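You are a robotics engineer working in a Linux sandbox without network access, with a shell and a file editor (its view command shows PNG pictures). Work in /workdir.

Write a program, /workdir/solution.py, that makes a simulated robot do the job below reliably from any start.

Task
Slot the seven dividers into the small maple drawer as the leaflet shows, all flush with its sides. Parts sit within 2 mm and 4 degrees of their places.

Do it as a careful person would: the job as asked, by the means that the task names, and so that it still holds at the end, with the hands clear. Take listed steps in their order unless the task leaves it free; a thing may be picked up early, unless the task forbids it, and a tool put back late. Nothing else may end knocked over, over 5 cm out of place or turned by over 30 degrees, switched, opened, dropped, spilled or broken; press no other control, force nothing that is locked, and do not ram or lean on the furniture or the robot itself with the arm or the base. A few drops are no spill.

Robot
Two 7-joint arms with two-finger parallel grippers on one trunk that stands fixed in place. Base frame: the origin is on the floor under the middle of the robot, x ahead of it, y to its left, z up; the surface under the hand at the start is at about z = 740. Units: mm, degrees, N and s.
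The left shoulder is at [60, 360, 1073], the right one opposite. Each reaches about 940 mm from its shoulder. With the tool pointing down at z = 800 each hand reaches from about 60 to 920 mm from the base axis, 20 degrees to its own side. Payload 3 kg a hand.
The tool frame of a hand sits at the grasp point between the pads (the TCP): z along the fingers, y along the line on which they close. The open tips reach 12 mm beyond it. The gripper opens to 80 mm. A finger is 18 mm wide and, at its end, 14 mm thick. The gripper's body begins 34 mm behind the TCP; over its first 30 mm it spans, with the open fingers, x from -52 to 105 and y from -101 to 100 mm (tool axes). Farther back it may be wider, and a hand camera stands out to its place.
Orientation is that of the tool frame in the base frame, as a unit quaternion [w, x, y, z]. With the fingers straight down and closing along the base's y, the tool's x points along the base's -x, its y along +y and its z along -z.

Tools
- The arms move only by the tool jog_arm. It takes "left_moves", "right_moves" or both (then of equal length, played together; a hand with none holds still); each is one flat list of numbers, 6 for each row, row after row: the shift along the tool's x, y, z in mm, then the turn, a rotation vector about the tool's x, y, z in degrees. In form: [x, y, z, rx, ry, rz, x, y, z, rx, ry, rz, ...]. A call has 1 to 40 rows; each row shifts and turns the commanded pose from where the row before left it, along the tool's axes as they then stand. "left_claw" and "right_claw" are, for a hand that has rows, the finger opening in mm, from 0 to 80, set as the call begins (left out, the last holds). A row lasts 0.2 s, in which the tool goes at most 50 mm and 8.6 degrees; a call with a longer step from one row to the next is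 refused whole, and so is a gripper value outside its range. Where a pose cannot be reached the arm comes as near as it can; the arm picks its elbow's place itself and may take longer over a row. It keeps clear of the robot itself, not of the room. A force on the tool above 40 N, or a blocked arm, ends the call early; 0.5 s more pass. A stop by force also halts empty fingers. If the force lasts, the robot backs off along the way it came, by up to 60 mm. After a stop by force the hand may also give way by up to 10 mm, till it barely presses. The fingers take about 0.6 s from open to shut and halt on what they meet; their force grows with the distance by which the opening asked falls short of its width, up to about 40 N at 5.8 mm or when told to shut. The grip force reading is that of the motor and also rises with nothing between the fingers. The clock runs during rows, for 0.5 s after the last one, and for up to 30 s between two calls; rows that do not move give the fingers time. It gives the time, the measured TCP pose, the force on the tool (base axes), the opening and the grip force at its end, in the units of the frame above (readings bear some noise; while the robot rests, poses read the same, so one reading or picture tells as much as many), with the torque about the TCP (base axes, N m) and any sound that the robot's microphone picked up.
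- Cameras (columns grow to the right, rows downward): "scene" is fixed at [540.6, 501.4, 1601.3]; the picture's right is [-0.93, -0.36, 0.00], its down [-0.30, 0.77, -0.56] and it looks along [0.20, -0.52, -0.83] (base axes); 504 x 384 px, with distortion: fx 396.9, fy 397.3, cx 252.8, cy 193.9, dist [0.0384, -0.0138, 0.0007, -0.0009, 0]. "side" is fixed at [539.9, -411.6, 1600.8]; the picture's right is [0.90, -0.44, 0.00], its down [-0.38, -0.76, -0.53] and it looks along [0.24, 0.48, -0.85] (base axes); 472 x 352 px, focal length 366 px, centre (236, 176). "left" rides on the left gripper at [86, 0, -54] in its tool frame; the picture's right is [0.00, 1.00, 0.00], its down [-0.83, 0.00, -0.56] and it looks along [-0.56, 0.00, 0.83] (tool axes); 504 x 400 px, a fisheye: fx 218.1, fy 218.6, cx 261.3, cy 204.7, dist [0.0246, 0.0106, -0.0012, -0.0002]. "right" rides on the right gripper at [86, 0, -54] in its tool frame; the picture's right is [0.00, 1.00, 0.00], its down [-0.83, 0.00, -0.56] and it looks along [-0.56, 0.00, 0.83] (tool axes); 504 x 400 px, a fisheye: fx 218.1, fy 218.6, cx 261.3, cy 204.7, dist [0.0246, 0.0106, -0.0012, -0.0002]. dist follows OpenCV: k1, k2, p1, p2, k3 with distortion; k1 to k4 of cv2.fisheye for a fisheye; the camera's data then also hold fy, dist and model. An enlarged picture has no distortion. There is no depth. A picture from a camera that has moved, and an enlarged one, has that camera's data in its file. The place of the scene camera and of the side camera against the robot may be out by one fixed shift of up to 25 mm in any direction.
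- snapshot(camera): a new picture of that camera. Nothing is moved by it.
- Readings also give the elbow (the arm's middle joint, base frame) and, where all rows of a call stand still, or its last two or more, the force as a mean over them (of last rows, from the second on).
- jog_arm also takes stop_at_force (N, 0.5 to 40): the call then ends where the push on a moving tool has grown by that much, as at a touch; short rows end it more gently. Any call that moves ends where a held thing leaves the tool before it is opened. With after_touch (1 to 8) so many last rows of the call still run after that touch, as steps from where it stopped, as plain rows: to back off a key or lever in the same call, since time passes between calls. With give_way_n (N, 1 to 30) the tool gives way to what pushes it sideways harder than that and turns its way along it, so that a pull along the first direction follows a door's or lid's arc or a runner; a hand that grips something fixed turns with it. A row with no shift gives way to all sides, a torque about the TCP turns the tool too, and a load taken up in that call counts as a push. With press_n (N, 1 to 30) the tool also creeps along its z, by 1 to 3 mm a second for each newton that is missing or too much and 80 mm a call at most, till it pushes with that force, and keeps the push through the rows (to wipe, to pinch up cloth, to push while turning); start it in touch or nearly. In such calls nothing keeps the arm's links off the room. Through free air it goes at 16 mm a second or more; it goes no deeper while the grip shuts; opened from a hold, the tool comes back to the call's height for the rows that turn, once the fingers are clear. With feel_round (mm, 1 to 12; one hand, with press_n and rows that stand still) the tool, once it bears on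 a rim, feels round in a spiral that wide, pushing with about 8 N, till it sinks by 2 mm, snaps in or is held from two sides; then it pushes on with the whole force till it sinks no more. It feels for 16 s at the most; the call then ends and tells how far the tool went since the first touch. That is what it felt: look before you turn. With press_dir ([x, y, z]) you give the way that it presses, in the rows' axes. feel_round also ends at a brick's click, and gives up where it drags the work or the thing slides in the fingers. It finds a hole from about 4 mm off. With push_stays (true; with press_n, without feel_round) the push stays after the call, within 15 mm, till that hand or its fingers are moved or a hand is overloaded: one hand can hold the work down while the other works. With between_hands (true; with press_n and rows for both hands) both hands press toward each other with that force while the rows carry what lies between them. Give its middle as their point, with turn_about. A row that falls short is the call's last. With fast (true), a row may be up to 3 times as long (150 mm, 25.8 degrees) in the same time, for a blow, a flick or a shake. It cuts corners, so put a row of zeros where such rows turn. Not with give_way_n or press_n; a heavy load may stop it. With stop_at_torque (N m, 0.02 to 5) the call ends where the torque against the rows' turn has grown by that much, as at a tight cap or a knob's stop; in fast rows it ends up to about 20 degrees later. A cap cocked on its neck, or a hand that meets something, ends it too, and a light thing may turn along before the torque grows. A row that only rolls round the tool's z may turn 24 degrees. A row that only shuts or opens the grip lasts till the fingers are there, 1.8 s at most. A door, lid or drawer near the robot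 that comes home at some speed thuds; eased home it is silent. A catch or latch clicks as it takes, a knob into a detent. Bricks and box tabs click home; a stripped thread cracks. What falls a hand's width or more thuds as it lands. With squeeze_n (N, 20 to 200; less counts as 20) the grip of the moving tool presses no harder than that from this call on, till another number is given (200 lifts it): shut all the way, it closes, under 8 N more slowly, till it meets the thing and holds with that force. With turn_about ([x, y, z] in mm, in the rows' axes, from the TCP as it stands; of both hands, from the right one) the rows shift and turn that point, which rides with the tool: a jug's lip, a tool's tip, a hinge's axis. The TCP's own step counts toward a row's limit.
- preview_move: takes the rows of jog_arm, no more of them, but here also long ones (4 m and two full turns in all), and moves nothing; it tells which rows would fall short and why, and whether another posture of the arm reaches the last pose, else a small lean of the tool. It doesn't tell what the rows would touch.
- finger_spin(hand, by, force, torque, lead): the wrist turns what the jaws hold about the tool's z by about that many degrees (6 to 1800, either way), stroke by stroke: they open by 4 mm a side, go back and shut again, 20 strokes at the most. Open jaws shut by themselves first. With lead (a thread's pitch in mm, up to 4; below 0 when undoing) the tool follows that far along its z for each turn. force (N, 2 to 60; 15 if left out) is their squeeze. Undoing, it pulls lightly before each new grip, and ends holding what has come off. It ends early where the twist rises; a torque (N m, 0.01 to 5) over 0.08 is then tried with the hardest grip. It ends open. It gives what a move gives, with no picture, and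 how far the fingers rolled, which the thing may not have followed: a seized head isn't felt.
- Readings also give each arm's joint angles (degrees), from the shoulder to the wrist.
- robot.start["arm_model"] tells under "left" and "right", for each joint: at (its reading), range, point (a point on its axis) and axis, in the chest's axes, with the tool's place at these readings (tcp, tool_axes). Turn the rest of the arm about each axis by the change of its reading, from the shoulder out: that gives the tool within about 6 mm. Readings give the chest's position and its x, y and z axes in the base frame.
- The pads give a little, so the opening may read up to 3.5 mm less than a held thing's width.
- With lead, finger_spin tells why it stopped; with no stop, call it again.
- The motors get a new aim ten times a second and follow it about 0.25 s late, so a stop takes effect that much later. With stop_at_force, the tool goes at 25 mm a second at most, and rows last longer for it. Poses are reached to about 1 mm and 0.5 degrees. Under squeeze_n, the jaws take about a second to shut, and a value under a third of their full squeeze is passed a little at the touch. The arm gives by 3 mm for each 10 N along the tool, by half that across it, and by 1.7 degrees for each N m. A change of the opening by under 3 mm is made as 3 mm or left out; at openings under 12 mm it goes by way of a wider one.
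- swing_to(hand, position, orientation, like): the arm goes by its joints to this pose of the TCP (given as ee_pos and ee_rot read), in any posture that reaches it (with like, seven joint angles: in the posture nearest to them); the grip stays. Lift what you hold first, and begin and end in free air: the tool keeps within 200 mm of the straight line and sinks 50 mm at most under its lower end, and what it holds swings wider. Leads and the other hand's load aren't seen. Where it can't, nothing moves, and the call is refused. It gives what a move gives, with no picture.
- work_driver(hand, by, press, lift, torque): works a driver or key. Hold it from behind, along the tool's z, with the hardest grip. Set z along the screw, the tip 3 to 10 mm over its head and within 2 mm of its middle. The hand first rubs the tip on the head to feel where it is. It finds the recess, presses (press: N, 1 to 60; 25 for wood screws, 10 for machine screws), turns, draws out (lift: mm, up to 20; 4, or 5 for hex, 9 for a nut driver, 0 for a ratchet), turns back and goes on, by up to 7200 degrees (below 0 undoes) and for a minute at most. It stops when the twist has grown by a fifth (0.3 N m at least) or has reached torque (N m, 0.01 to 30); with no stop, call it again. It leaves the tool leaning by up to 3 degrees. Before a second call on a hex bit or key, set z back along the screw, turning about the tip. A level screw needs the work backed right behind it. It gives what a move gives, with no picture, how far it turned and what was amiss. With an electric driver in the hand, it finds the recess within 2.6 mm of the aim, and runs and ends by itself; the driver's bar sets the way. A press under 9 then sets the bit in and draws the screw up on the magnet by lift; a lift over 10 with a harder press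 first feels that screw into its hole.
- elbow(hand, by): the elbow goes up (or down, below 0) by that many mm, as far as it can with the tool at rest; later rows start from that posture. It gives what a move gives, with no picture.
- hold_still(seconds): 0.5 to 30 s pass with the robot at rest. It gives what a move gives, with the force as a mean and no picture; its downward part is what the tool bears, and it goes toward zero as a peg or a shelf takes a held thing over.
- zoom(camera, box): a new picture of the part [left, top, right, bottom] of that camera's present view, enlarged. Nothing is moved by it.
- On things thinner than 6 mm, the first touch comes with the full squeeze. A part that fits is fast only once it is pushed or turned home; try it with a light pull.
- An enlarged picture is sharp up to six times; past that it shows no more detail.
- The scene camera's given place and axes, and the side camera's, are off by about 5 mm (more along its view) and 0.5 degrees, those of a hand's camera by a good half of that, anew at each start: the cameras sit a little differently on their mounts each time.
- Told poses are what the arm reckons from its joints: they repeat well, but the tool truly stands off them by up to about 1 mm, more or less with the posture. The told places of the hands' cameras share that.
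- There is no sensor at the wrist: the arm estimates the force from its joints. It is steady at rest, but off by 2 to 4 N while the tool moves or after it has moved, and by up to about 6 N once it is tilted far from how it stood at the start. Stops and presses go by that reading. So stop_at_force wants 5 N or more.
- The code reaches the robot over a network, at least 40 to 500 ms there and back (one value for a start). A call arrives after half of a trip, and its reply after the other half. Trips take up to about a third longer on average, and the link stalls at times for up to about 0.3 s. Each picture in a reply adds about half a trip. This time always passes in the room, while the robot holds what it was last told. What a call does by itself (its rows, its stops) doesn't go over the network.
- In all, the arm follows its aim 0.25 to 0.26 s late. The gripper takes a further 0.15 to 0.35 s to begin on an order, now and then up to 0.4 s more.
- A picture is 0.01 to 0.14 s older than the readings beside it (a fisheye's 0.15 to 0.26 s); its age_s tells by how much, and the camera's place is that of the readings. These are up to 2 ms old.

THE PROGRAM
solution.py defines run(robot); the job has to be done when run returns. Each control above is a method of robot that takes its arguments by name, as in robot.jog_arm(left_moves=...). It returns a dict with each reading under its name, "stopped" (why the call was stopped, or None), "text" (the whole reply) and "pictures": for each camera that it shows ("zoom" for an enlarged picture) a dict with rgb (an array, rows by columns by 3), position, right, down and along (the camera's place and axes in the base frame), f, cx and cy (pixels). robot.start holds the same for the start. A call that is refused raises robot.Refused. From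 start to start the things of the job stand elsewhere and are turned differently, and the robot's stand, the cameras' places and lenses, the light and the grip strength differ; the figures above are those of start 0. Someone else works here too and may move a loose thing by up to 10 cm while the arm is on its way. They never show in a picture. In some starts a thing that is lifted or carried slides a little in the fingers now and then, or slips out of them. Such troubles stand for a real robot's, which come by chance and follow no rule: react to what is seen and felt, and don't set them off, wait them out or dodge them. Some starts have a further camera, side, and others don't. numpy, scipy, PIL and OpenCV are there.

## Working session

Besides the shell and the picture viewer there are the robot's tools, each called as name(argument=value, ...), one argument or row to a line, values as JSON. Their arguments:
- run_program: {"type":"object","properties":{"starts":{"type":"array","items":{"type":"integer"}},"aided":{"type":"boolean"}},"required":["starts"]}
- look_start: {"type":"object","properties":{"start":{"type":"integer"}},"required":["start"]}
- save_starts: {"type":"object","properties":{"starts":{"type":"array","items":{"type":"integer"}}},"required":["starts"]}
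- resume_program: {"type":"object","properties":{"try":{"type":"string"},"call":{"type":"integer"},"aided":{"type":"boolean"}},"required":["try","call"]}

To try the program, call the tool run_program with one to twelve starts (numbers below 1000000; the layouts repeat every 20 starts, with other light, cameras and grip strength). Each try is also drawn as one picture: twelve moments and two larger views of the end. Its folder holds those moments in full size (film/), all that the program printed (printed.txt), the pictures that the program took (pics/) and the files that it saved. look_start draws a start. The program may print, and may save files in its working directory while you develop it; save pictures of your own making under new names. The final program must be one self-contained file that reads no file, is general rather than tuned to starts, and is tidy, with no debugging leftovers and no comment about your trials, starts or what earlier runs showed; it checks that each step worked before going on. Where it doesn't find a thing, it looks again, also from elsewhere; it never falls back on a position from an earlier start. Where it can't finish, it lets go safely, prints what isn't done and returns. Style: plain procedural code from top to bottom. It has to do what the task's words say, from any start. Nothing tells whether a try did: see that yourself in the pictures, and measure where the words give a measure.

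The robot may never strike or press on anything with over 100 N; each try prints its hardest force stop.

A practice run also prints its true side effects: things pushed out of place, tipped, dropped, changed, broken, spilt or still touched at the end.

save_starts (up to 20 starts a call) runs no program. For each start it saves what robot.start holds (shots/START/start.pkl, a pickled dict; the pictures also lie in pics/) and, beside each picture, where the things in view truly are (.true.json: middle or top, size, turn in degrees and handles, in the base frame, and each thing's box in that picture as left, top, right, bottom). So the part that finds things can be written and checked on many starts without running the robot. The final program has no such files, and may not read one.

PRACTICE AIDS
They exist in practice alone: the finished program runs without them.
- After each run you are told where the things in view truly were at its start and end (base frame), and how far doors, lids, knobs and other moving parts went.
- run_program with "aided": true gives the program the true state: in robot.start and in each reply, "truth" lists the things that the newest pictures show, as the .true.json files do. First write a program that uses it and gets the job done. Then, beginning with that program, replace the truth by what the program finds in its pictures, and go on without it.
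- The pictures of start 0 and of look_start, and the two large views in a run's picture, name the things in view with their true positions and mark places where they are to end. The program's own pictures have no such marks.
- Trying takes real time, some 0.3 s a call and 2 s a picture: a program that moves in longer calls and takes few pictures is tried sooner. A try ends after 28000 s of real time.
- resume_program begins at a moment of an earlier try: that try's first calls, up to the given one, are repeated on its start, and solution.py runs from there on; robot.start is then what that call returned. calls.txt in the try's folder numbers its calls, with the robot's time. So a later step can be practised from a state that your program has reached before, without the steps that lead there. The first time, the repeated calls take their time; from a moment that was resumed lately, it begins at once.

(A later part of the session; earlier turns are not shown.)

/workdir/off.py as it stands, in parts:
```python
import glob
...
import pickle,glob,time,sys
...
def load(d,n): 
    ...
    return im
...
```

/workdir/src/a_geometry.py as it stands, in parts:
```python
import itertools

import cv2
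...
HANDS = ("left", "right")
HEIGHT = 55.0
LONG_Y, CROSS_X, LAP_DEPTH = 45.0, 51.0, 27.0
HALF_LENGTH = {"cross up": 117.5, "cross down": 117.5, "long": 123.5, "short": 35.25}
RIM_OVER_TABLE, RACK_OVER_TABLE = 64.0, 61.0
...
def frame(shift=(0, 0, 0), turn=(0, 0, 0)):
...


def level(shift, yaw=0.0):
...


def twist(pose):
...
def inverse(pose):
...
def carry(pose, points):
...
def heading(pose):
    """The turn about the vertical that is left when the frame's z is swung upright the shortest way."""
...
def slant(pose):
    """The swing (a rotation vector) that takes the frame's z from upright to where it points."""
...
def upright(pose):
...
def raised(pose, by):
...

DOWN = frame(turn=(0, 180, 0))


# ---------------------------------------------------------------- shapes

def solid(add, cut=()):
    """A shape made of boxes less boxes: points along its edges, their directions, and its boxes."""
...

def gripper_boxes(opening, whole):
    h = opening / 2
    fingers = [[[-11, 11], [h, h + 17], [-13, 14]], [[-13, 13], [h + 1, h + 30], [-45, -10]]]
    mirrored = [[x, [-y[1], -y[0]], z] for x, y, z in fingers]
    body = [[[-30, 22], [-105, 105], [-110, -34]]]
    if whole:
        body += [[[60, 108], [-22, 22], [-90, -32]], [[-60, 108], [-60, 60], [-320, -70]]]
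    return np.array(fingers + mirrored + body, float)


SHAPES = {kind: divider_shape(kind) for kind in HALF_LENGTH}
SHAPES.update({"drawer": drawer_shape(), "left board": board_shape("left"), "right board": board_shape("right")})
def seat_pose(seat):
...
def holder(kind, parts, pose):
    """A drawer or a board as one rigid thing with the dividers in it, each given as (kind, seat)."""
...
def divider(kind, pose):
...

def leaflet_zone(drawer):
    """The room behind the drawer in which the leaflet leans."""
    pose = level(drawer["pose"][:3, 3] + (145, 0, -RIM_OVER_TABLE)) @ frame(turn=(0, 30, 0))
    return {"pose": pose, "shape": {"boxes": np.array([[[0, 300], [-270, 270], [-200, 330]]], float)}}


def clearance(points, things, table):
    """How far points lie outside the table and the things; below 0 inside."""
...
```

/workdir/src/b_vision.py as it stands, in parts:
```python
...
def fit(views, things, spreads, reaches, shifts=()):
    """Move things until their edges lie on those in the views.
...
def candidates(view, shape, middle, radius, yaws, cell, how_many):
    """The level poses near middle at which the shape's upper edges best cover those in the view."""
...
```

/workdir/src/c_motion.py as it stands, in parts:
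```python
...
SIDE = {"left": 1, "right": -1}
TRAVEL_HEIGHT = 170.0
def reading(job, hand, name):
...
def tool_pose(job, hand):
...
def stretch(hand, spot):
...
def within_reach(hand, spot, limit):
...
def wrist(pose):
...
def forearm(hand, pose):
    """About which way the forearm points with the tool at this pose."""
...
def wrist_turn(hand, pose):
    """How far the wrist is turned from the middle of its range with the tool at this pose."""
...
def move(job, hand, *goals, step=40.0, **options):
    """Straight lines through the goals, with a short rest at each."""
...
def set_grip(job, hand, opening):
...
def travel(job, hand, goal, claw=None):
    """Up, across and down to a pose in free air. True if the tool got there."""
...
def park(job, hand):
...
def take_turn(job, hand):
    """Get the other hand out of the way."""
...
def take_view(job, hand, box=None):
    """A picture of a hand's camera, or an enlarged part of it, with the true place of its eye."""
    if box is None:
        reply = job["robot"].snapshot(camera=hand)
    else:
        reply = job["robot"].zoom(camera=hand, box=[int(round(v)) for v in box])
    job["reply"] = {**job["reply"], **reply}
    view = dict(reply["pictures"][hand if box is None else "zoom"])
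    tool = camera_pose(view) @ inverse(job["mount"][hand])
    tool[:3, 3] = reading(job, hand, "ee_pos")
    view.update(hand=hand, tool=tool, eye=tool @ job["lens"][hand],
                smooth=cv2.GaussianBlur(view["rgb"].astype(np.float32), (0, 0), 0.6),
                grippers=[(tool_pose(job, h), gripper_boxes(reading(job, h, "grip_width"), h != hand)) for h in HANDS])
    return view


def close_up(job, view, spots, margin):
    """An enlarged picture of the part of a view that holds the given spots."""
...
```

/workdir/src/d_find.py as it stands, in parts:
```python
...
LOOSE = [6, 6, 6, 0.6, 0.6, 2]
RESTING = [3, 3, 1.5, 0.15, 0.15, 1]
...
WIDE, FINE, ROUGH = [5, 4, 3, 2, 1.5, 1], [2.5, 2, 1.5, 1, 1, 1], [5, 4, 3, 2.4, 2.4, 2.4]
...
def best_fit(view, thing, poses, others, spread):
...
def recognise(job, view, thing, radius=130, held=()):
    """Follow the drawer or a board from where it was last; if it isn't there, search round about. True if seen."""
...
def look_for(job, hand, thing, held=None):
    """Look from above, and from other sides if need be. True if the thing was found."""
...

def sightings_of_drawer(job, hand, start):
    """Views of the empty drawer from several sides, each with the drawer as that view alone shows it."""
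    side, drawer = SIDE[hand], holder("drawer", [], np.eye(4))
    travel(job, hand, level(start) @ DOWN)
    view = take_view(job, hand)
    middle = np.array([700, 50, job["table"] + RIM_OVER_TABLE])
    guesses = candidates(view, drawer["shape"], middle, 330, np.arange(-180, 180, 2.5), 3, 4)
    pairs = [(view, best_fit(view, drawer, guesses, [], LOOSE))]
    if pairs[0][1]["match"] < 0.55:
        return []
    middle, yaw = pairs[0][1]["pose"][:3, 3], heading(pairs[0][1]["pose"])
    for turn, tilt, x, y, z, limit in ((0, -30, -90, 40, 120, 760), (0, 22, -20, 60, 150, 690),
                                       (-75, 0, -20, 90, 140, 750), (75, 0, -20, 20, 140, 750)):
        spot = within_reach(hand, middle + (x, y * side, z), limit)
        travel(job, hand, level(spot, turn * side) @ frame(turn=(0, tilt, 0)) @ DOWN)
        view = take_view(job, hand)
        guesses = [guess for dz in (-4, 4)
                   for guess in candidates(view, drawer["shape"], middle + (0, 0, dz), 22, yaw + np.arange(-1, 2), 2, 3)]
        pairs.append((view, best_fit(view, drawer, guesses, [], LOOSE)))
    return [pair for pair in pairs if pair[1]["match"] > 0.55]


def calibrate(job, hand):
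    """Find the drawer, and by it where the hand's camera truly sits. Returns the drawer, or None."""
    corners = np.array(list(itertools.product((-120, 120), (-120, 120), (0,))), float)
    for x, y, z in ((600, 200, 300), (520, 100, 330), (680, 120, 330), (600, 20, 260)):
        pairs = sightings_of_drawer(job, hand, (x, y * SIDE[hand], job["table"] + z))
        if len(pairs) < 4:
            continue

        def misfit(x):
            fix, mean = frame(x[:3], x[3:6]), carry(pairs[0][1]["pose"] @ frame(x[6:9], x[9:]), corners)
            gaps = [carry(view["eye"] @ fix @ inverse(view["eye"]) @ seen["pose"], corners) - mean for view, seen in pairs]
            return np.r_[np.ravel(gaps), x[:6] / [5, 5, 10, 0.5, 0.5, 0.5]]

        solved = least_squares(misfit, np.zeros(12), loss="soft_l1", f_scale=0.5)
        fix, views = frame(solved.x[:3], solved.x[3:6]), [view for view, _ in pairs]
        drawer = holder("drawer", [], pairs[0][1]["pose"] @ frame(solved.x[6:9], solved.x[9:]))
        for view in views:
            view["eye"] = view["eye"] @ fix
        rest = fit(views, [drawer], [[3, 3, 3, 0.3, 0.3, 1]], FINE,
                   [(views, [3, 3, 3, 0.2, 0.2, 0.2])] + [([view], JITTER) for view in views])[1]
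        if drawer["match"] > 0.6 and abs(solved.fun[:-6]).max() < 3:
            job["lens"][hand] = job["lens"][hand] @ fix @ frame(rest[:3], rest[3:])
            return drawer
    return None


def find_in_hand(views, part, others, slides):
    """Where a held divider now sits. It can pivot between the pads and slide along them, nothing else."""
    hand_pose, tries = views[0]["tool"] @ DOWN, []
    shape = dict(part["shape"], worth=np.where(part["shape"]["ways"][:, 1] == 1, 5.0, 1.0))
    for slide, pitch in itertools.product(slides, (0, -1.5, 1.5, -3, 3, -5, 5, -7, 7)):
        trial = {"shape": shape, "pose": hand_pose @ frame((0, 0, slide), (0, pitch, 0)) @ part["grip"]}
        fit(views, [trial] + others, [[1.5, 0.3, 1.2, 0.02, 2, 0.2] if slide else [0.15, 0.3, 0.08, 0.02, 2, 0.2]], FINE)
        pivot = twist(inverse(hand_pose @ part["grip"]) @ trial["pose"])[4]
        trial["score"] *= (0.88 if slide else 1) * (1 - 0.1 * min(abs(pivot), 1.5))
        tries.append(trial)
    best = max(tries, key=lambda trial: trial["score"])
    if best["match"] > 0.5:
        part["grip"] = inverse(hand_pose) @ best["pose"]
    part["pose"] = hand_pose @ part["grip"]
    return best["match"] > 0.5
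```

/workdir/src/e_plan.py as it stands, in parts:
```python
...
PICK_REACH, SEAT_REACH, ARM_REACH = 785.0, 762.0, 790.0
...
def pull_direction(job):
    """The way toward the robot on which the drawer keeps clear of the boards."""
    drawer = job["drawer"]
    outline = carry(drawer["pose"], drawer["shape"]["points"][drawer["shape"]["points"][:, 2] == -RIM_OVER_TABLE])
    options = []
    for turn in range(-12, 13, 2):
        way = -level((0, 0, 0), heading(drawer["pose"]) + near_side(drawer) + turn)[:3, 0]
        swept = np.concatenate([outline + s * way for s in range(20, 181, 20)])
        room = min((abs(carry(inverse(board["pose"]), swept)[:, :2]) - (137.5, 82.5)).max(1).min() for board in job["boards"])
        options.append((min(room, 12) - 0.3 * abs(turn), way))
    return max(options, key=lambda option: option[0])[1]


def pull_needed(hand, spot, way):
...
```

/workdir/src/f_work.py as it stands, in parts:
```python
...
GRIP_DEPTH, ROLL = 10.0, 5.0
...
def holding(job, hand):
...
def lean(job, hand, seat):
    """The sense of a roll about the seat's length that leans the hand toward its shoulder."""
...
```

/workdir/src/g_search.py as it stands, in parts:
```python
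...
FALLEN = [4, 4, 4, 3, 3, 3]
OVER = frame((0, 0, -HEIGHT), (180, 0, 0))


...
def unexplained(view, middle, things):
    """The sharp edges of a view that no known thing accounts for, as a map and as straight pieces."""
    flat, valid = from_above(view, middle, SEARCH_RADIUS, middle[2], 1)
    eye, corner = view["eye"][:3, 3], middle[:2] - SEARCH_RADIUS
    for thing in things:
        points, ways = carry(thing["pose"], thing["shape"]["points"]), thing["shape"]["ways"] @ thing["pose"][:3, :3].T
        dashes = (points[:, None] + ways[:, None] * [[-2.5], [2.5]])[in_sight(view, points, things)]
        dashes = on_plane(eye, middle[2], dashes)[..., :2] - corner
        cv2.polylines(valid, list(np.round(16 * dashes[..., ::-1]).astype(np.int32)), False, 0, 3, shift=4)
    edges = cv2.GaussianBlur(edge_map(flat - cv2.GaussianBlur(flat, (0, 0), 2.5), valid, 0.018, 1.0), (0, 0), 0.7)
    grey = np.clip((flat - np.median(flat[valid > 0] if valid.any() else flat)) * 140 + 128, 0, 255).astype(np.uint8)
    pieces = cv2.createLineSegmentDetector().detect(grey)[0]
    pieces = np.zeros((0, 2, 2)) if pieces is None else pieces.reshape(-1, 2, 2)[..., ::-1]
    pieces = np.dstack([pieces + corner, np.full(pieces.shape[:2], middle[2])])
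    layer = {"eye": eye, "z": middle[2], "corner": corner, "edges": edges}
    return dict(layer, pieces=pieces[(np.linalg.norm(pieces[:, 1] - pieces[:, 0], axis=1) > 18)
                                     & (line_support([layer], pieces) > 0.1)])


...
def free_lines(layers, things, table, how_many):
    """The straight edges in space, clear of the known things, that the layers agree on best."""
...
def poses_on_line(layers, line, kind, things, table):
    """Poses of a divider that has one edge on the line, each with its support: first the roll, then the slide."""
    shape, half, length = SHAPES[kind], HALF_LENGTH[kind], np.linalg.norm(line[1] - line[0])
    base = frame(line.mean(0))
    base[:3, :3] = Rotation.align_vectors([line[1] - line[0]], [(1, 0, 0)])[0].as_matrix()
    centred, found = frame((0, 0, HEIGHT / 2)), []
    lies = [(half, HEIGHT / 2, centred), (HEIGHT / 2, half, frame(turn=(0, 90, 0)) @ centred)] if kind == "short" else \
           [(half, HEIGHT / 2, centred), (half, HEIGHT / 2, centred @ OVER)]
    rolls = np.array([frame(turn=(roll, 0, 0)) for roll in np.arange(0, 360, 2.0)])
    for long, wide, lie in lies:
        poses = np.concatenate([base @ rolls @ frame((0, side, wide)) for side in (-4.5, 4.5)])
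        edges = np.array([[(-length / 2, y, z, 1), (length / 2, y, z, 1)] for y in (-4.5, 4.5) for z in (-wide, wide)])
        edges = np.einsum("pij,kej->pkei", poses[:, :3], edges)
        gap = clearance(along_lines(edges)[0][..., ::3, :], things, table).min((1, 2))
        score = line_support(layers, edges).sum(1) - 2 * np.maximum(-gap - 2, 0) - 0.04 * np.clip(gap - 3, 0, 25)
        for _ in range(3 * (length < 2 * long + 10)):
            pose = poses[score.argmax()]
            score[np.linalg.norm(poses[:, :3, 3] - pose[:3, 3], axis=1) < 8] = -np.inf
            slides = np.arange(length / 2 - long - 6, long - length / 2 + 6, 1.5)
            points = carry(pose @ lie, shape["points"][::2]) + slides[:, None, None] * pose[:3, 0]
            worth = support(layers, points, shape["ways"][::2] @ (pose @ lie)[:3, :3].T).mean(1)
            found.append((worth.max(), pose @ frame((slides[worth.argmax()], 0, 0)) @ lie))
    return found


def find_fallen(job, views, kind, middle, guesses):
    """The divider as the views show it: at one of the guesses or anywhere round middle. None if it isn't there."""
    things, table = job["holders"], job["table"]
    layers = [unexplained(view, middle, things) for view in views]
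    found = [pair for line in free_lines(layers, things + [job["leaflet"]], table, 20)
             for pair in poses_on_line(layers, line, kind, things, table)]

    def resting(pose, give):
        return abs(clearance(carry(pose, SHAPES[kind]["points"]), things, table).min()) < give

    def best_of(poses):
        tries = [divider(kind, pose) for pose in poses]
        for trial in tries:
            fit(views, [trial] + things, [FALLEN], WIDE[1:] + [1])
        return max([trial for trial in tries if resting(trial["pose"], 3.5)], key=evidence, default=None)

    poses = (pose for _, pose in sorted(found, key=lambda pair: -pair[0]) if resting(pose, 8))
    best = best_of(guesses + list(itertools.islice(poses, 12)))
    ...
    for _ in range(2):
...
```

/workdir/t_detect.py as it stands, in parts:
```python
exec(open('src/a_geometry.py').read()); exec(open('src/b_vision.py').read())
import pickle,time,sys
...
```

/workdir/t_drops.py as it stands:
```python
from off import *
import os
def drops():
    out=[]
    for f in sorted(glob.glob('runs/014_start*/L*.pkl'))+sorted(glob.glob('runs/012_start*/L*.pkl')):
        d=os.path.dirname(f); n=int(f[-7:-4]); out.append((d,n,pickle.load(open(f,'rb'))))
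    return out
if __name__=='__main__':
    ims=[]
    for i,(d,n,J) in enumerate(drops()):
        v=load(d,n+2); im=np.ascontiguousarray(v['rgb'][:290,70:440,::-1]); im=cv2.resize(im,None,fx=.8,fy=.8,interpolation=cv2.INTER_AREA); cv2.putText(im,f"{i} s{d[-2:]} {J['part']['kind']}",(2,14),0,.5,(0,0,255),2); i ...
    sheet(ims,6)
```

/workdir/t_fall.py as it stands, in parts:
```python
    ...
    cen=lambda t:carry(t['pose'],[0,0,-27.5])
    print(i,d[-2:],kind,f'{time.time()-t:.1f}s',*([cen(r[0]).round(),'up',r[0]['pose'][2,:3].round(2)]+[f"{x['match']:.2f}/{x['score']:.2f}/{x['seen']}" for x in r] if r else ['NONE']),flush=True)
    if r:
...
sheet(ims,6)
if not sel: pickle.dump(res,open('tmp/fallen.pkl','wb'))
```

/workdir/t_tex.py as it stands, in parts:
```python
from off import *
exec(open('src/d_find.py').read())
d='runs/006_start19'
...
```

```bash
cd /workdir && cp -r src old/src_before_recovery && python - <<'EOF'
s=open('src/a_geometry.py').read()
s=s.replace("import itertools\n","import functools\nimport itertools\n")
a=s.index('def gripper_boxes'); b=s.index('SHAPES = {kind')
s=s[:a]+'''def gripper_boxes(opening):
    """In the tool's frame: the fingers and the body, then the block, the camera with its stalk, and the wrist."""
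    h = opening / 2
    finger = [[[-9, 9], [h, h + 14], [-5, 12]], [[-10, 10], [h + 3, h + 21], [-13, -5]],
              [[-10, 10], [h + 3, h + 27], [-35, -13]]]
    return np.array(finger + [[x, [-y[1], -y[0]], z] for x, y, z in finger] + [
        [[-21, 21], [-101, 101], [-104, -35]], [[-52, -21], [-17, 17], [-88, -44]], [[76, 112], [-17, 17], [-84, -42]],
        [[21, 76], [-6, 6], [-104, -64]], [[-70, 70], [-70, 70], [-240, -104]]], float)


@functools.cache
def gripper_shape(opening):
    return solid(gripper_boxes(opening))


'''+s[b:]
s=s.replace('''    return {"pose": pose, "shape": {"boxes": np.array([[[0, 300], [-270, 270], [-200, 330]]], float)}}''','''    return {"pose": pose, "shape": solid([[[0, 300], [-270, 270], [-200, 330]]])}''')
s=s.replace('''def leaflet_zone(''','''def gripper(pose, opening):
    return {"pose": pose, "shape": gripper_shape(opening)}


def leaflet_zone(''')
s=s.replace('''DOWN = frame(turn=(0, 180, 0))
''','''DOWN = frame(turn=(0, 180, 0))
HALF_TURN = frame(turn=(0, 0, 180))
ROLLED_OVER, END_OVER_END = frame((0, 0, -HEIGHT), (180, 0, 0)), frame((0, 0, -HEIGHT), (0, 180, 0))
''')
s=s.replace("HEIGHT = 55.0\n","HEIGHT, THICKNESS = 55.0, 9.0\n")
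s+='''

def outline(thing):
    return carry(thing["pose"], thing["shape"]["points"])


def gap(thing, others, table=-np.inf):
    """The least room between a thing and the others or the table."""
    theirs = np.concatenate([outline(other) for other in others])
    return min(clearance(outline(thing), others, table).min(), clearance(theirs, [thing], -np.inf).min())
'''
open('src/a_geometry.py','w').write(s)

s=open('src/c_motion.py').read()
s=s.replace('''                grippers=[(tool_pose(job, h), gripper_boxes(reading(job, h, "grip_width"), h != hand)) for h in HANDS])''','''                grippers=[(tool_pose(job, h), gripper_boxes(reading(job, h, "grip_width"))[:7 if h == hand else None]
                           + np.array([-2, 2])) for h in HANDS])''')
open('src/c_motion.py','w').write(s)

s=open('src/e_plan.py').read()
s=s.replace('''    outline = carry(drawer["pose"], drawer["shape"]["points"][drawer["shape"]["points"][:, 2] == -RIM_OVER_TABLE])''','''    foot = outline(drawer)[drawer["shape"]["points"][:, 2] == -RIM_OVER_TABLE]''').replace("[outline + s * way","[foot + s * way")
open('src/e_plan.py','w').write(s)

s=open('src/d_find.py').read()
a=s.index('def sightings_of_drawer'); b=s.index('def calibrate')
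s=s[:a]+'''def sight_drawer(view, middle, yaws, rises):
    """The empty drawer as one view alone shows it, sought at several heights since the camera may be off."""
    drawer = holder("drawer", [], np.eye(4))
    guesses = [guess for rise in rises for guess in candidates(view, drawer["shape"], middle + (0, 0, rise), 24, yaws, 2, 2)]
    return best_fit(view, drawer, guesses, [], LOOSE)


def sightings_of_drawer(job, hand, start):
    """Views of the empty drawer from several sides, each with the drawer that it shows."""
    travel(job, hand, level(start) @ DOWN)
    view, side = take_view(job, hand), SIDE[hand]
    middle = np.array([700, 50, job["table"] + RIM_OVER_TABLE])
    rough = candidates(view, SHAPES["drawer"], middle, 330, np.arange(-180, 180, 2.5), 3, 1)[0]
    yaws = [heading(rough) + quarter + turn for quarter in (0, 90, 180, 270) for turn in (-2, 0, 2)]
    pairs = [(view, sight_drawer(view, rough[:3, 3], yaws, range(-18, 19, 6)))]
    if pairs[0][1]["match"] < 0.55:
        return []
    middle, yaw = pairs[0][1]["pose"][:3, 3], heading(pairs[0][1]["pose"])
    for turn, tilt, x, y, z, limit in ((0, -30, -90, 40, 120, 760), (0, 22, -20, 60, 150, 690),
                                       (-75, 0, -20, 90, 140, 750), (75, 0, -20, 20, 140, 750)):
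        spot = within_reach(hand, middle + (x, y * side, z), limit)
        travel(job, hand, level(spot, turn * side) @ frame(turn=(0, tilt, 0)) @ DOWN)
        view = take_view(job, hand)
        pairs.append((view, sight_drawer(view, middle, yaw + np.arange(-1, 2), range(-8, 9, 4))))
    best = max(seen["match"] for _, seen in pairs)
    return [pair for pair in pairs if pair[1]["match"] > max(0.55, best - 0.2)]


'''+s[b:]
a=s.index('def find_in_hand')
s=s[:a]+'''def find_in_hand(views, part, others, slides):
    """Where a divider held by its faces now sits. It can pivot between the pads and slide along them, nothing else."""
    hand_pose = views[0]["tool"] @ DOWN
    shape = dict(part["shape"], worth=np.where(part["shape"]["ways"][:, 1] == 1, 5.0, 1.0))

    def attempt(grip, slid):
        trial = {"shape": shape, "pose": hand_pose @ grip}
        fit(views, [trial] + others, [[1.5, 0.3, 1.2, 0.02, 2, 0.2] if slid else [0.15, 0.3, 0.08, 0.02, 2, 0.2]], FINE)
        pivot = twist(inverse(hand_pose @ part["grip"]) @ trial["pose"])[4]
        trial["score"] *= (0.88 if slid else 1) * (1 - 0.1 * min(abs(pivot), 1.5))
        return trial

    best = max((attempt(frame((0, 0, slide), (0, pitch, 0)) @ part["grip"], slide != 0)
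                for slide in slides for pitch in (0, -1.5, 1.5, -3, 3, -5, 5, -7, 7)), key=lambda trial: trial["score"])
    if len(slides) > 1:
        shifted = [attempt(inverse(hand_pose) @ best["pose"] @ frame((x, 0, 0)), True) for x in (-9, -6, -3, 3, 6, 9)]
        best = max([best] + shifted, key=lambda trial: trial["score"])
    if best["match"] > 0.5:
        part["grip"] = inverse(hand_pose) @ best["pose"]
    part["pose"] = hand_pose @ part["grip"]
    return best["match"] > 0.5
'''
open('src/d_find.py','w').write(s)

s=open('src/g_search.py').read()
s=s.replace("OVER = frame((0, 0, -HEIGHT), (180, 0, 0))\n",'''NUDGES = [np.eye(4)] + [frame(sign * np.array(shift), (sign * roll, 0, 0)) for sign in (-1, 1) for shift, roll in
                        (((5, 0, 0), 0), ((0, 5, 0), 0), ((0, 0, 5), 0), ((0, 0, 0), 7), ((0, 6, 0), -7))]
''').replace("centred @ OVER","centred @ ROLLED_OVER")
s=s.replace('''carry(thing["pose"], thing["shape"]["points"]), thing''','''outline(thing), thing''')
a=s.index('def find_fallen')
s=s[:a]+'''def best_of(views, kind, poses, things, allowed=lambda trial: True):
    """The divider that the views bear out best, fitted from each of the poses; None if none is allowed."""
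    tries = [divider(kind, pose) for pose in poses]
    for trial in tries:
        fit(views, [trial] + things, [FALLEN], WIDE[1:] + [1])
    return max(filter(allowed, tries), key=evidence, default=None)


def find_fallen(job, views, kind, middle, guesses):
    """The divider as the views show it: at one of the guesses or anywhere round middle. None if it isn't there."""
    things, table = job["holders"], job["table"]
    layers = [unexplained(view, middle, things) for view in views]
    found = [pair for line in free_lines(layers, things + [job["leaflet"]], table, 20)
             for pair in poses_on_line(layers, line, kind, things, table)]

    def resting(trial, give=3.5):
        return abs(clearance(outline(trial), things, table).min()) < give

    poses = (pose for _, pose in sorted(found, key=lambda pair: -pair[0]) if resting(divider(kind, pose), 8))
    best = best_of(views, kind, guesses + list(itertools.islice(poses, 12)), things, resting)
    for _ in range(2):
        best = best and best_of(views, kind, [best["pose"] @ nudge for nudge in NUDGES + [ROLLED_OVER]], things, resting)
    return best if best and best["match"] > 0.56 and best["seen"] > 100 else None


def search(job, hand, part):
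    """Look from five sides for a divider that is out of the hands, first round where it was last. True if found."""
    board, slot = part["rack"]
    spots = [part["pose"][:2, 3], job["drawer"]["pose"][:2, 3], board["pose"][:2, 3], part["pose"][:2, 3] - (120, 0)]
    travel(job, hand, raised(job["aim"][hand], max(0, job["table"] + 200 - job["aim"][hand][2, 3])))
    for x, y in spots:
        views = []
        for ahead, aside, yaw in ((-90, 0, 0), (-10, 100, 0), (-10, -100, 0), (50, -50, 75), (50, 50, -75)):
            spot = within_reach(hand, (x + ahead, y + aside, job["table"] + 200), 750)
            travel(job, hand, level(spot, yaw) @ DOWN, claw=80)
            views.append(take_view(job, hand))
        fit(views, job["holders"], [RESTING] * 3, WIDE)
        for thing in job["holders"]:
            if thing["seen"] > 600 and thing["match"] < 0.5:
                look_for(job, hand, thing)
        guesses = [job["drawer"]["pose"] @ seat_pose(part["seat"]), board["pose"] @ seat_pose(slot), part["pose"]]
        found = find_fallen(job, views, part["kind"], np.array([x, y, job["table"] + 50]), guesses)
        if found:
            part["pose"] = found["pose"]
            return True
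    return False


def look_at_seat(job, hand, part):
    """Look from aside at a divider that was let go in its seat. True if it shows there, or a little higher."""
    drawer, seat = job["drawer"], seat_pose(part["seat"])
    travel(job, hand, frame(-70 * lean(job, hand, seat) * (drawer["pose"] @ seat)[:3, 1]) @ job["aim"][hand])
    view = take_view(job, hand)
    if not recognise(job, view, drawer, held=[divider(part["kind"], drawer["pose"] @ seat)]):
        return False
    place, half = drawer["pose"] @ seat, HALF_LENGTH[part["kind"]]
    views = [view, close_up(job, view, carry(place, [[-half, 0, 0], [half, 0, 0]]), 14)]
    tries = [divider(part["kind"], raised(place, height)) for height in (0, 3, 6, 10)]
    for trial in tries:
        fit(views, [trial, drawer], [[0.4, 0.3, 2, 0.1, 1, 0.1]], FINE)
    best = max(tries, key=lambda trial: trial["score"])
    part["pose"] = best["pose"]
    return best["match"] > 0.56


def seated(job, part):
    """Whether the divider stands in its seat, the right way round and flush."""
    half = HALF_LENGTH[part["kind"]]
    ends, place = np.array([[-half, 0, 0], [half, 0, 0]]), job["drawer"]["pose"] @ seat_pose(part["seat"])
    return any((abs(carry(inverse(place) @ part["pose"] @ same, ends) - ends) < (2.5, 2.5, 1.5)).all()
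               for same in symmetries(part["kind"]))
'''
open('src/g_search.py','w').write(s)

s=open('src/a_geometry.py').read()
s=s.replace('''def gripper(pose''','''def symmetries(kind):
    """The turns that leave a divider as it was."""
    return [np.eye(4)] + {"long": [END_OVER_END], "short": [HALF_TURN, END_OVER_END, ROLLED_OVER]}.get(kind, [HALF_TURN])


def gripper(pose''')
open('src/a_geometry.py','w').write(s)
EOF
cat > src/h_recover.py <<'EOF'


# ---------------------------------------------------------------- picking a divider up and getting it upright

SWING_HEIGHT = 260.0


@functools.cache
def grasps(kind):
    """Ways to take a divider: the tool in its frame as the fingers close ("tool") and once it has settled ("hold")."""
    half, found = HALF_LENGTH[kind], []
    along, flat = (0, -24, 24) if kind == "short" else (0, -24, 24, -78, 78, -105, 105), (0, 5, 8.5, 11)
    sides = [(frame(turn=(turn, 0, 0)), THICKNESS, along, [HEIGHT / 2 - GRIP_DEPTH]) for turn in (0, 180)]
    for turn in (90, -90):
        sides += [(frame(turn=(0, turn, 0)), THICKNESS, (0, -17, 17), [half - GRIP_DEPTH]),
                  (frame(turn=(turn, 0, 0)), HEIGHT, along, flat)]
        if kind == "short":
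            sides.append((frame(turn=(turn, 0, 0)) @ level((0, 0, 0), 90), 2 * half, (0, -14, 14), flat))
    for side, width, shifts, heights in sides:
        by_faces = width == THICKNESS
        jaws = [(0, 28), (0, 16), (-15, 28), (15, 28), (-30, 40), (30, 40)] if by_faces else \
               [(0, min(width + 14, 80)), (0, width + 5)]
        for shift, height, tilt, turn in itertools.product(shifts, heights, range(-45, 46, 15), (0, 180)):
            hold = frame((0, 0, -HEIGHT / 2)) @ side @ frame((shift, 0, height), (0, tilt, 0)) @ level((0, 0, 0), turn) @ DOWN
            for roll, opening in jaws:
                cost = 0.4 * abs(tilt) + abs(roll) + 0.1 * abs(hold[0, 3]) + (0 if by_faces else 1.5 * height)
                found.append({"hold": hold, "tool": hold @ frame(turn=(roll, 0, 0)), "width": width, "opening": opening,
                              "cost": cost + 10 * (opening < width + 8) + 15 * (by_faces and (shift, tilt) != (0, 0)),
                              "plain": (tilt, roll, height, opening) == (0, 0, heights[0], jaws[0][1])})
    return sorted(found, key=lambda grasp: grasp["cost"])


def by_top_edge(kind, hold, width):
    """Whether a divider held like this hangs the right way up, so that it can be stood on the table."""
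    return width == THICKNESS and max(-(inverse(same) @ hold)[2, 2] for same in symmetries(kind)) > 0.8


def can_follow(hold, width, grasp):
    """Whether the other hand can take this grasp and the holding one get away, with the tools about square."""
    return -0.35 < hold[:3, 2] @ grasp["hold"][:3, 2] < 0.55 and all(
        gap(gripper(grasp["hold"] @ frame((0, 0, -coming)), grasp["opening"]),
            [gripper(hold @ frame((0, 0, -going)), min(width + 14, 80))]) > 5 for coming, going in ((0, 0), (30, 0), (0, 30)))


def hand_overs(kind, hold, width, most=2):
    """The fewest grasps that, taking over in turn, end by the top edge. None if there are none."""
    if by_top_edge(kind, hold, width):
        return []
    for more in range(most):
        for grasp in grasps(kind):
            if grasp["plain"] and (more or by_top_edge(kind, grasp["hold"], grasp["width"])) and can_follow(hold, width, grasp):
                rest = hand_overs(kind, grasp["hold"], grasp["width"], more)
                if rest is not None:
                    return [grasp] + rest
    return None


def strain(hand, tool):
    """How awkward a pose of the tool is for the arm; infinite where it can't be had."""
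    tilt, turn = np.linalg.norm(slant(tool @ DOWN)), abs(wrist_turn(hand, tool))
    if tilt > 56 or turn > 156 or stretch(hand, wrist(tool)) > ARM_REACH or forearm(hand, tool) @ tool[:3, 2] > 0.93:
        return np.inf
    return 0.4 * tilt + 0.05 * turn + 0.5 * max(0, turn - 130) + 0.3 * max(0, stretch(hand, wrist(tool)) - 750)


def choose_grasp(job, part):
    """The hand and the grasp that get a lying divider up and upright with the least ado, or None."""
    kind, things, best = part["kind"], job["holders"] + [job["leaflet"], part], (np.inf, None)
    goal = (job["drawer"]["pose"] @ seat_pose(part["seat"]))[:3, 3]
    options = [grasp for grasp in grasps(kind) if (part["pose"] @ grasp["tool"])[2, 2] < -0.6]
    corners = [carry(part["pose"] @ grasp["tool"], list(itertools.chain(*(itertools.product(*box) for box in
                                                                          gripper_boxes(grasp["opening"])))))
               for grasp in options]
    for grasp in itertools.compress(options, clearance(np.array(corners), things, job["table"]).min(1) > 0.5):
        tool = part["pose"] @ grasp["tool"]
        cost = grasp["cost"] + 40 * sum(np.linalg.norm(tool[:3] - tried[:3]) < 12 for tried in part["tried"])
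        least = cost + min(strain(hand, tool) for hand in HANDS) + 60 * (not by_top_edge(kind, grasp["hold"], grasp["width"]))
        if least >= best[0]:
            continue
        room = min(gap(gripper(tool @ frame((0, 0, -back)), grasp["opening"]), things, job["table"]) for back in (0, 20, 50))
        passes = hand_overs(kind, grasp["hold"], grasp["width"]) if room > 0.5 else None
        for n, hand in enumerate(HANDS if passes is not None else ()):
            last = HANDS[(n + len(passes)) % 2]
            total = (cost + strain(hand, tool) + 6 * max(0, 3 - room) + sum(60 + later["cost"] for later in passes)
                     + 0.1 * pull_needed(last, goal, pull_direction(job)) + 3 * (hand != job["working"]))
            best = min(best, (total, (hand, grasp)), key=lambda option: option[0])
    return best[1]


def close_on(job, hand, part, grasp):
    """Move in along the fingers and shut them on the divider. True if the hand has it; else it is back out."""
    tool = part["pose"] @ grasp["tool"]
    move(job, hand, tool @ frame((0, 0, -26)))
    move(job, hand, tool, tool, step=4, stop_at_force=8)
    if np.linalg.norm(job["aim"][hand][:3, 3] - tool[:3, 3]) < 5:
        set_grip(job, hand, 0)
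        if holding(job, hand, grasp["width"]):
            short_of = np.linalg.norm(job["aim"][hand][:3, 3] - tool[:3, 3])
            part.update(hand=hand, width=grasp["width"], grip=inverse(grasp["hold"] @ frame((0, 0, -short_of)) @ DOWN))
            return True
        set_grip(job, hand, grasp["opening"])
    move(job, hand, tool @ frame((0, 0, -70)))
    return False


def swing_clear(job, hand):
    """Raise the hand, without turning it, till whatever it holds can swing freely."""
    high = job["aim"][hand].copy()
    high[2, 3] = max(high[2, 3], job["table"] + SWING_HEIGHT)
    high[:3, 3] += within_reach(hand, wrist(high), 730) - wrist(high)
    move(job, hand, raised(job["aim"][hand], max(0, job["table"] + TRAVEL_HEIGHT - job["aim"][hand][2, 3])), high)


def pick_up(job, part):
    """Pick up a divider from where it was seen to lie. False if there is no way to grasp it."""
    choice = choose_grasp(job, part)
    if choice is None:
        return False
    hand, grasp = choice
    take_turn(job, hand)
    part["tried"].append(part["pose"] @ grasp["tool"])
    back = part["pose"] @ grasp["tool"] @ frame((0, 0, -70))
    travel(job, hand, raised(back, max(0, job["table"] + 220 - back[2, 3])), claw=grasp["opening"])
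    if travel(job, hand, back) and close_on(job, hand, part, grasp):
        if move(job, hand, raised(job["aim"][hand], 62), step=5, stop_at_force=25) and holding(job, hand, grasp["width"]):
            set_grip(job, hand, grasp["opening"])
            move(job, hand, job["aim"][hand] @ frame((0, 0, -70)))
    swing_clear(job, hand)
    return True


def meeting(job, holds):
    """Where the divider is to be for two hands with these holds, each leaning to its own side."""
    left, right = holds["left"][:3, 2], holds["right"][:3, 2]
    pose = np.eye(4)
    pose[:3, :3] = Rotation.align_vectors([(0, 0, -1), (0, -1, 0)], [left + right, left - right])[0].as_matrix()
    pose = pose @ frame(-(holds["left"][:3, 3] + holds["right"][:3, 3]) / 2)
    spot = (np.clip(job["leaflet"]["pose"][0, 3] - 270, 470, 620), 0, job["table"] + SWING_HEIGHT)
    return min((level(spot, yaw) @ pose for yaw in (0, -12, 12, -24, 24)),
               key=lambda pose: sum(strain(hand, pose @ holds[hand]) for hand in HANDS))


def find_held(job, part, hands):
    """Find with these hands' cameras how the divider sits in its hand, however it is held. True if seen."""
    views, hand_pose = [take_view(job, hand) for hand in hands], tool_pose(job, part["hand"]) @ DOWN
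    slides = [frame((x, 0, z)) for x in (0, -8, 8) for z in (0, -6, -12)]
    best = best_of(views, part["kind"], [hand_pose @ slide @ part["grip"] for slide in slides], [])
    for _ in range(2):
        best = best_of(views, part["kind"], [best["pose"] @ nudge for nudge in NUDGES], [])
    if best["match"] > 0.5:
        part["grip"] = inverse(hand_pose) @ best["pose"]
    part["pose"] = hand_pose @ part["grip"]
    return best["match"] > 0.5


def hand_over(job, part):
    """Let the other hand take the divider, a step nearer to hanging upright. False if there is no way."""
    giver, taker, width = part["hand"], other_hand(part["hand"]), part["width"]
    for _ in range(3):
        hold = inverse(part["grip"]) @ DOWN
        passes = hand_overs(part["kind"], hold, width)
        if not passes:
            return passes is not None
        grasp = passes[0]
        place = meeting(job, {giver: hold, taker: grasp["hold"]})
        if not travel(job, giver, place @ hold) and not holding(job, giver, width):
            return True
        travel(job, taker, place @ grasp["hold"] @ frame((0, 0, -170)), claw=grasp["opening"])
        there = travel(job, taker, place @ grasp["hold"] @ frame((0, 0, -80)))
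        if (there and holding(job, giver, width) and find_held(job, part, HANDS)
                and can_follow(inverse(part["grip"]) @ DOWN, width, grasp) and close_on(job, taker, part, grasp)):
            set_grip(job, giver, min(width + 14, 80))
            giver, taker = taker, giver
        move(job, taker, job["aim"][taker] @ frame((0, 0, -110)))
        park(job, taker)
        job["working"] = giver
        if part["width"] != width or not holding(job, giver, width) or part["hand"] == giver != HANDS[0] is None:
            return True
    return False


def set_down(job, hand, tool):
    """Lower what the hand holds till it stands on the table; tool is where the hand is then reckoned to be."""
    travel(job, hand, raised(tool, max(job["table"] + 200 - tool[2, 3], 30)))
    travel(job, hand, raised(tool, 30))
    return move(job, hand, raised(tool, -14), step=4, stop_at_force=12) is not None


def free_place(job, hand, part, height):
    """A pose of the tool that has the divider on the bare table, beyond the hand's own board."""
    board = job["boards"][HANDS.index(hand)]
    spot = upright(board["pose"]) @ frame((-70, 150 * SIDE[hand], 0))
    spot[2, 3] = job["table"] + height
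    return spot


def regrip(job, part):
    """Stand the divider on the table between the loosened fingers and take it anew in the middle of its top edge."""
    hand = part["hand"]
    part["grip"] = max((part["grip"] @ same for same in symmetries(part["kind"])), key=lambda grip: round(grip[2, 2], 3))
    spot = free_place(job, hand, part, HEIGHT)
    place = min((spot, spot @ HALF_TURN), key=lambda pose: strain(hand, pose @ inverse(part["grip"]) @ DOWN))
    if not (set_down(job, hand, place @ inverse(part["grip"]) @ DOWN) and holding(job, hand)):
        return
    turn = 180 * (part["grip"][0, 0] < 0)
    set_grip(job, hand, 16)
    grasp = place @ level((0, 0, -GRIP_DEPTH), turn) @ DOWN
    move(job, hand, grasp, grasp, step=5, stop_at_force=10)
    set_grip(job, hand, 0)
    part.update(pose=place, grip=inverse(job["aim"][hand] @ DOWN) @ place, failures=0)
    move(job, hand, raised(job["aim"][hand], 22), step=6)
EOF
cat > t_grasp.py <<'EOF'
from off import *
from t_drops import drops
R=pickle.load(open('tmp/fallen.pkl','rb')); D=drops()
for i,(kind,pose,things,table,hand) in R.items():
    if sys.argv[1:] and str(i) not in sys.argv[1:]: continue
    J=D[i][2]; J['holders']=[holder(k,p,q) for k,p,q in things[:3]]; J['drawer']=J['holders'][0]; J['boards']=J['holders'][1:]; J['leaflet']=leaflet_zone({'pose':frame(-J['pulled'])@J['drawer']['pose']})
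    part=dict(divider(kind,pose),seat=J['step']['seat'],tried=[]); t=time.time(); c=choose_grasp(J,part)
    f=lambda g:f"[w{g['width']:.0f} o{g['opening']:.0f} at {g['hold'][:3,3].round()} z {g['hold'][:3,2].round(1)} c{g['cost']:.0f}]"
    if c is None: print(i,kind,f'{time.time()-t:.1f}s NONE',pose[2,:3].round(2)); continue
    h,g=c; ps=hand_overs(kind,g['hold'],g['width']); tool=pose@g['tool']
    print(i,kind,f'{time.time()-t:.1f}s',h,f(g),'tilt',round(np.linalg.norm(slant(tool@DOWN))),'room',round(gap(gripper(tool,g['opening']),J['holders'],table),1),'->',*map(f,ps),end=' ')
    if ps:
        holds={h:g['hold'],HANDS[1-HANDS.index(h)]:ps[0]['hold']}; m=meeting(J,holds); print('wt',[round(wrist_turn(k,m@holds[k])) for k in HANDS],[round(strain(k,m@holds[k]),0) for k in HANDS],end='')
    print()
EOF
python t_grasp.py 2>&1 | sed 's/np.float64//g' | cut -c1-230
```

```text
0 cross up 0.3s left [w9 o28 at [  0.   0. -10.] z [ 0.  0. -1.] c0] tilt 16 room 36.0 -> 
1 long 1.5s right [w55 o69 at [ 78.   0. -28.] z [-0.3  1.  -0. ] c14] tilt 19 room 6.2 -> [w9 o28 at [  0.   0. -10.] z [ 0.  0. -1.] c0] wt [11, -40] [(19.0), (20.0)]
2 long 0.1s NONE [ 0.23  0.97 -0.01]
3 long 0.3s left [w9 o28 at [  0.  -0. -45.] z [-0.  0.  1.] c0] tilt 0 room 12.7 -> 
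4 long 0.8s right [w55 o69 at [ 78.   0. -28.] z [-0.3 -1.  -0. ] c14] tilt 7 room 13.1 -> [w9 o28 at [  0.   0. -10.] z [ 0.  0. -1.] c0] wt [-148, 128] [(35.0), (24.0)]
5 cross down 0.3s right [w9 o28 at [  0.   0. -10.] z [-0.  0. -1.] c0] tilt 0 room 17.1 -> 
6 long 0.3s right [w55 o69 at [ 78.   0. -28.] z [-0.3  1.  -0. ] c14] tilt 9 room 4.0 -> [w9 o28 at [  0.   0. -10.] z [ 0.  0. -1.] c0] wt [1, 135] [(18.0), (27.0)]
7 cross down 0.5s right [w55 o69 at [ 78.   0. -28.] z [-0.3 -1.  -0. ] c14] tilt 5 room 3.5 -> [w9 o28 at [  0.   0. -10.] z [ 0.  0. -1.] c0] wt [-120, -16] [(24.0), (19.0)]
8 short 0.2s left [w9 o28 at [  0.  -0. -45.] z [0. 0. 1.] c0] tilt 0 room 17.0 -> 
9 long 0.2s left [w9 o28 at [  0.   0. -10.] z [ 0.  0. -1.] c0] tilt 35 room 11.4 -> 
10 long 0.2s right [w9 o28 at [  0.   0. -10.] z [ 0.  0. -1.] c0] tilt 0 room 9.0 -> 
11 short 0.2s left [w9 o28 at [  0.  -0. -45.] z [-0.  0.  1.] c0] tilt 1 room 16.7 -> 
12 long 0.9s left [w55 o69 at [-78.  11. -27.] z [-0. -1. -0.] c24] tilt 0 room 3.3 -> [w9 o28 at [  0.   0. -10.] z [-0.  0. -1.] c0] wt [-149, 150] [(35.0), (36.0)]
13 long 0.2s right [w9 o28 at [  0.   0. -10.] z [ 0.  0. -1.] c0] tilt 0 room 9.8 -> 
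14 cross down 0.8s left [w55 o60 at [ 78.  -5. -28.] z [ 0.  1. -0.] c25] tilt 17 room 1.6 -> [w9 o28 at [  0.   0. -10.] z [ 0.  0. -1.] c0] wt [-149, 150] [(35.0), (36.0)]
15 long 0.2s right [w9 o28 at [  0.  -0. -45.] z [-0.  0.  1.] c0] tilt 0 room 9.8 -> 
16 cross down 0.2s right [w9 o28 at [  0.   0. -10.] z [ 0.  0. -1.] c0] tilt 0 room 17.3 -> 
17 short 0.7s left [w70 o80 at [  0. -11. -13.] z [-0.  1. -0.] c16] tilt 0 room 3.0 -> [w9 o28 at [  0.  -0. -45.] z [0. 0. 1.] c0] wt [-43, -16] [(20.0), (19.0)]
18 short 0.0s NONE [-0.81 -0.59 -0.01]
19 short 0.2s right [w9 o28 at [  0.  -0. -45.] z [0. 0. 1.] c0] tilt 15 room 18.4 -> 
20 short 0.1s left [w9 o28 at [  0.   0. -10.] z [ 0.  0. -1.] c0] tilt 1 room 17.1 -> 
21 cross up 1.7s left [w55 o69 at [ 24.   0. -28.] z [-0.3  1.  -0. ] c8] tilt 2 room 9.2 -> [w9 o28 at [-24.   0. -10.] z [-0.  0. -1.] c17] wt [32, -46] [(20.0), (20.0)]
22 long 1.9s right [w55 o69 at [ 78.   0. -28.] z [-0.3 -1.  -0. ] c14] tilt 16 room 9.2 -> [w9 o28 at [  0.   0. -10.] z [ 0.  0. -1.] c0] wt [-117, -17] [(24.0), (19.0)]
23 long 0.2s right [w9 o28 at [  0.   0. -10.] z [-0.  0. -1.] c0] tilt 14 room 23.6 -> 
24 cross up 0.1s NONE [-0.  1. -0.]
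25 long 0.8s left [w55 o69 at [ 78.  11. -27.] z [ 0. -1. -0.] c24] tilt 0 room 3.5 -> [w9 o28 at [  0.   0. -10.] z [ 0.  0. -1.] c0] wt [40, -26] [(20.0), (19.0)]
26 long 0.3s right [w9 o28 at [  0.   0. -10.] z [ 0.  0. -1.] c0] tilt 16 room 32.0 -> 
27 cross down 0.2s right [w9 o28 at [  0.   0. -10.] z [ 0.  0. -1.] c0] tilt 1 room 16.7 -> 
28 short 0.2s left [w9 o28 at [  0.  -0. -45.] z [-0.  0.  1.] c0] tilt 29 room 17.0 -> 
29 short 0.6s right [w70 o80 at [  0. -11. -13.] z [-0.  1. -0.] c16] tilt 0 room 3.3 -> [w9 o28 at [  0.  -0. -45.] z [0. 0. 1.] c0] wt [-133, 74] [(26.0), (22.0)]
30 short 0.1s left [w9 o28 at [  0.  -0. -45.] z [0. 0. 1.] c0] tilt 32 room 11.5 -> 
31 cross up 1.1s left [w55 o69 at [ 78.   0. -28.] z [-0.3  1.  -0. ] c14] tilt 0 room 3.2 -> [w9 o28 at [  0.   0. -10.] z [ 0.  0. -1.] c0] wt [16, 119] [(19.0), (24.0)]
32 cross down 0.2s right [w9 o28 at [  0.   0. -10.] z [-0.  0. -1.] c0] tilt 0 room 16.9 -> 
33 long 0.3s left [w9 o28 at [  0.  -0. -45.] z [-0.  0.  1.] c0] tilt 1 room 14.1 -> 
```

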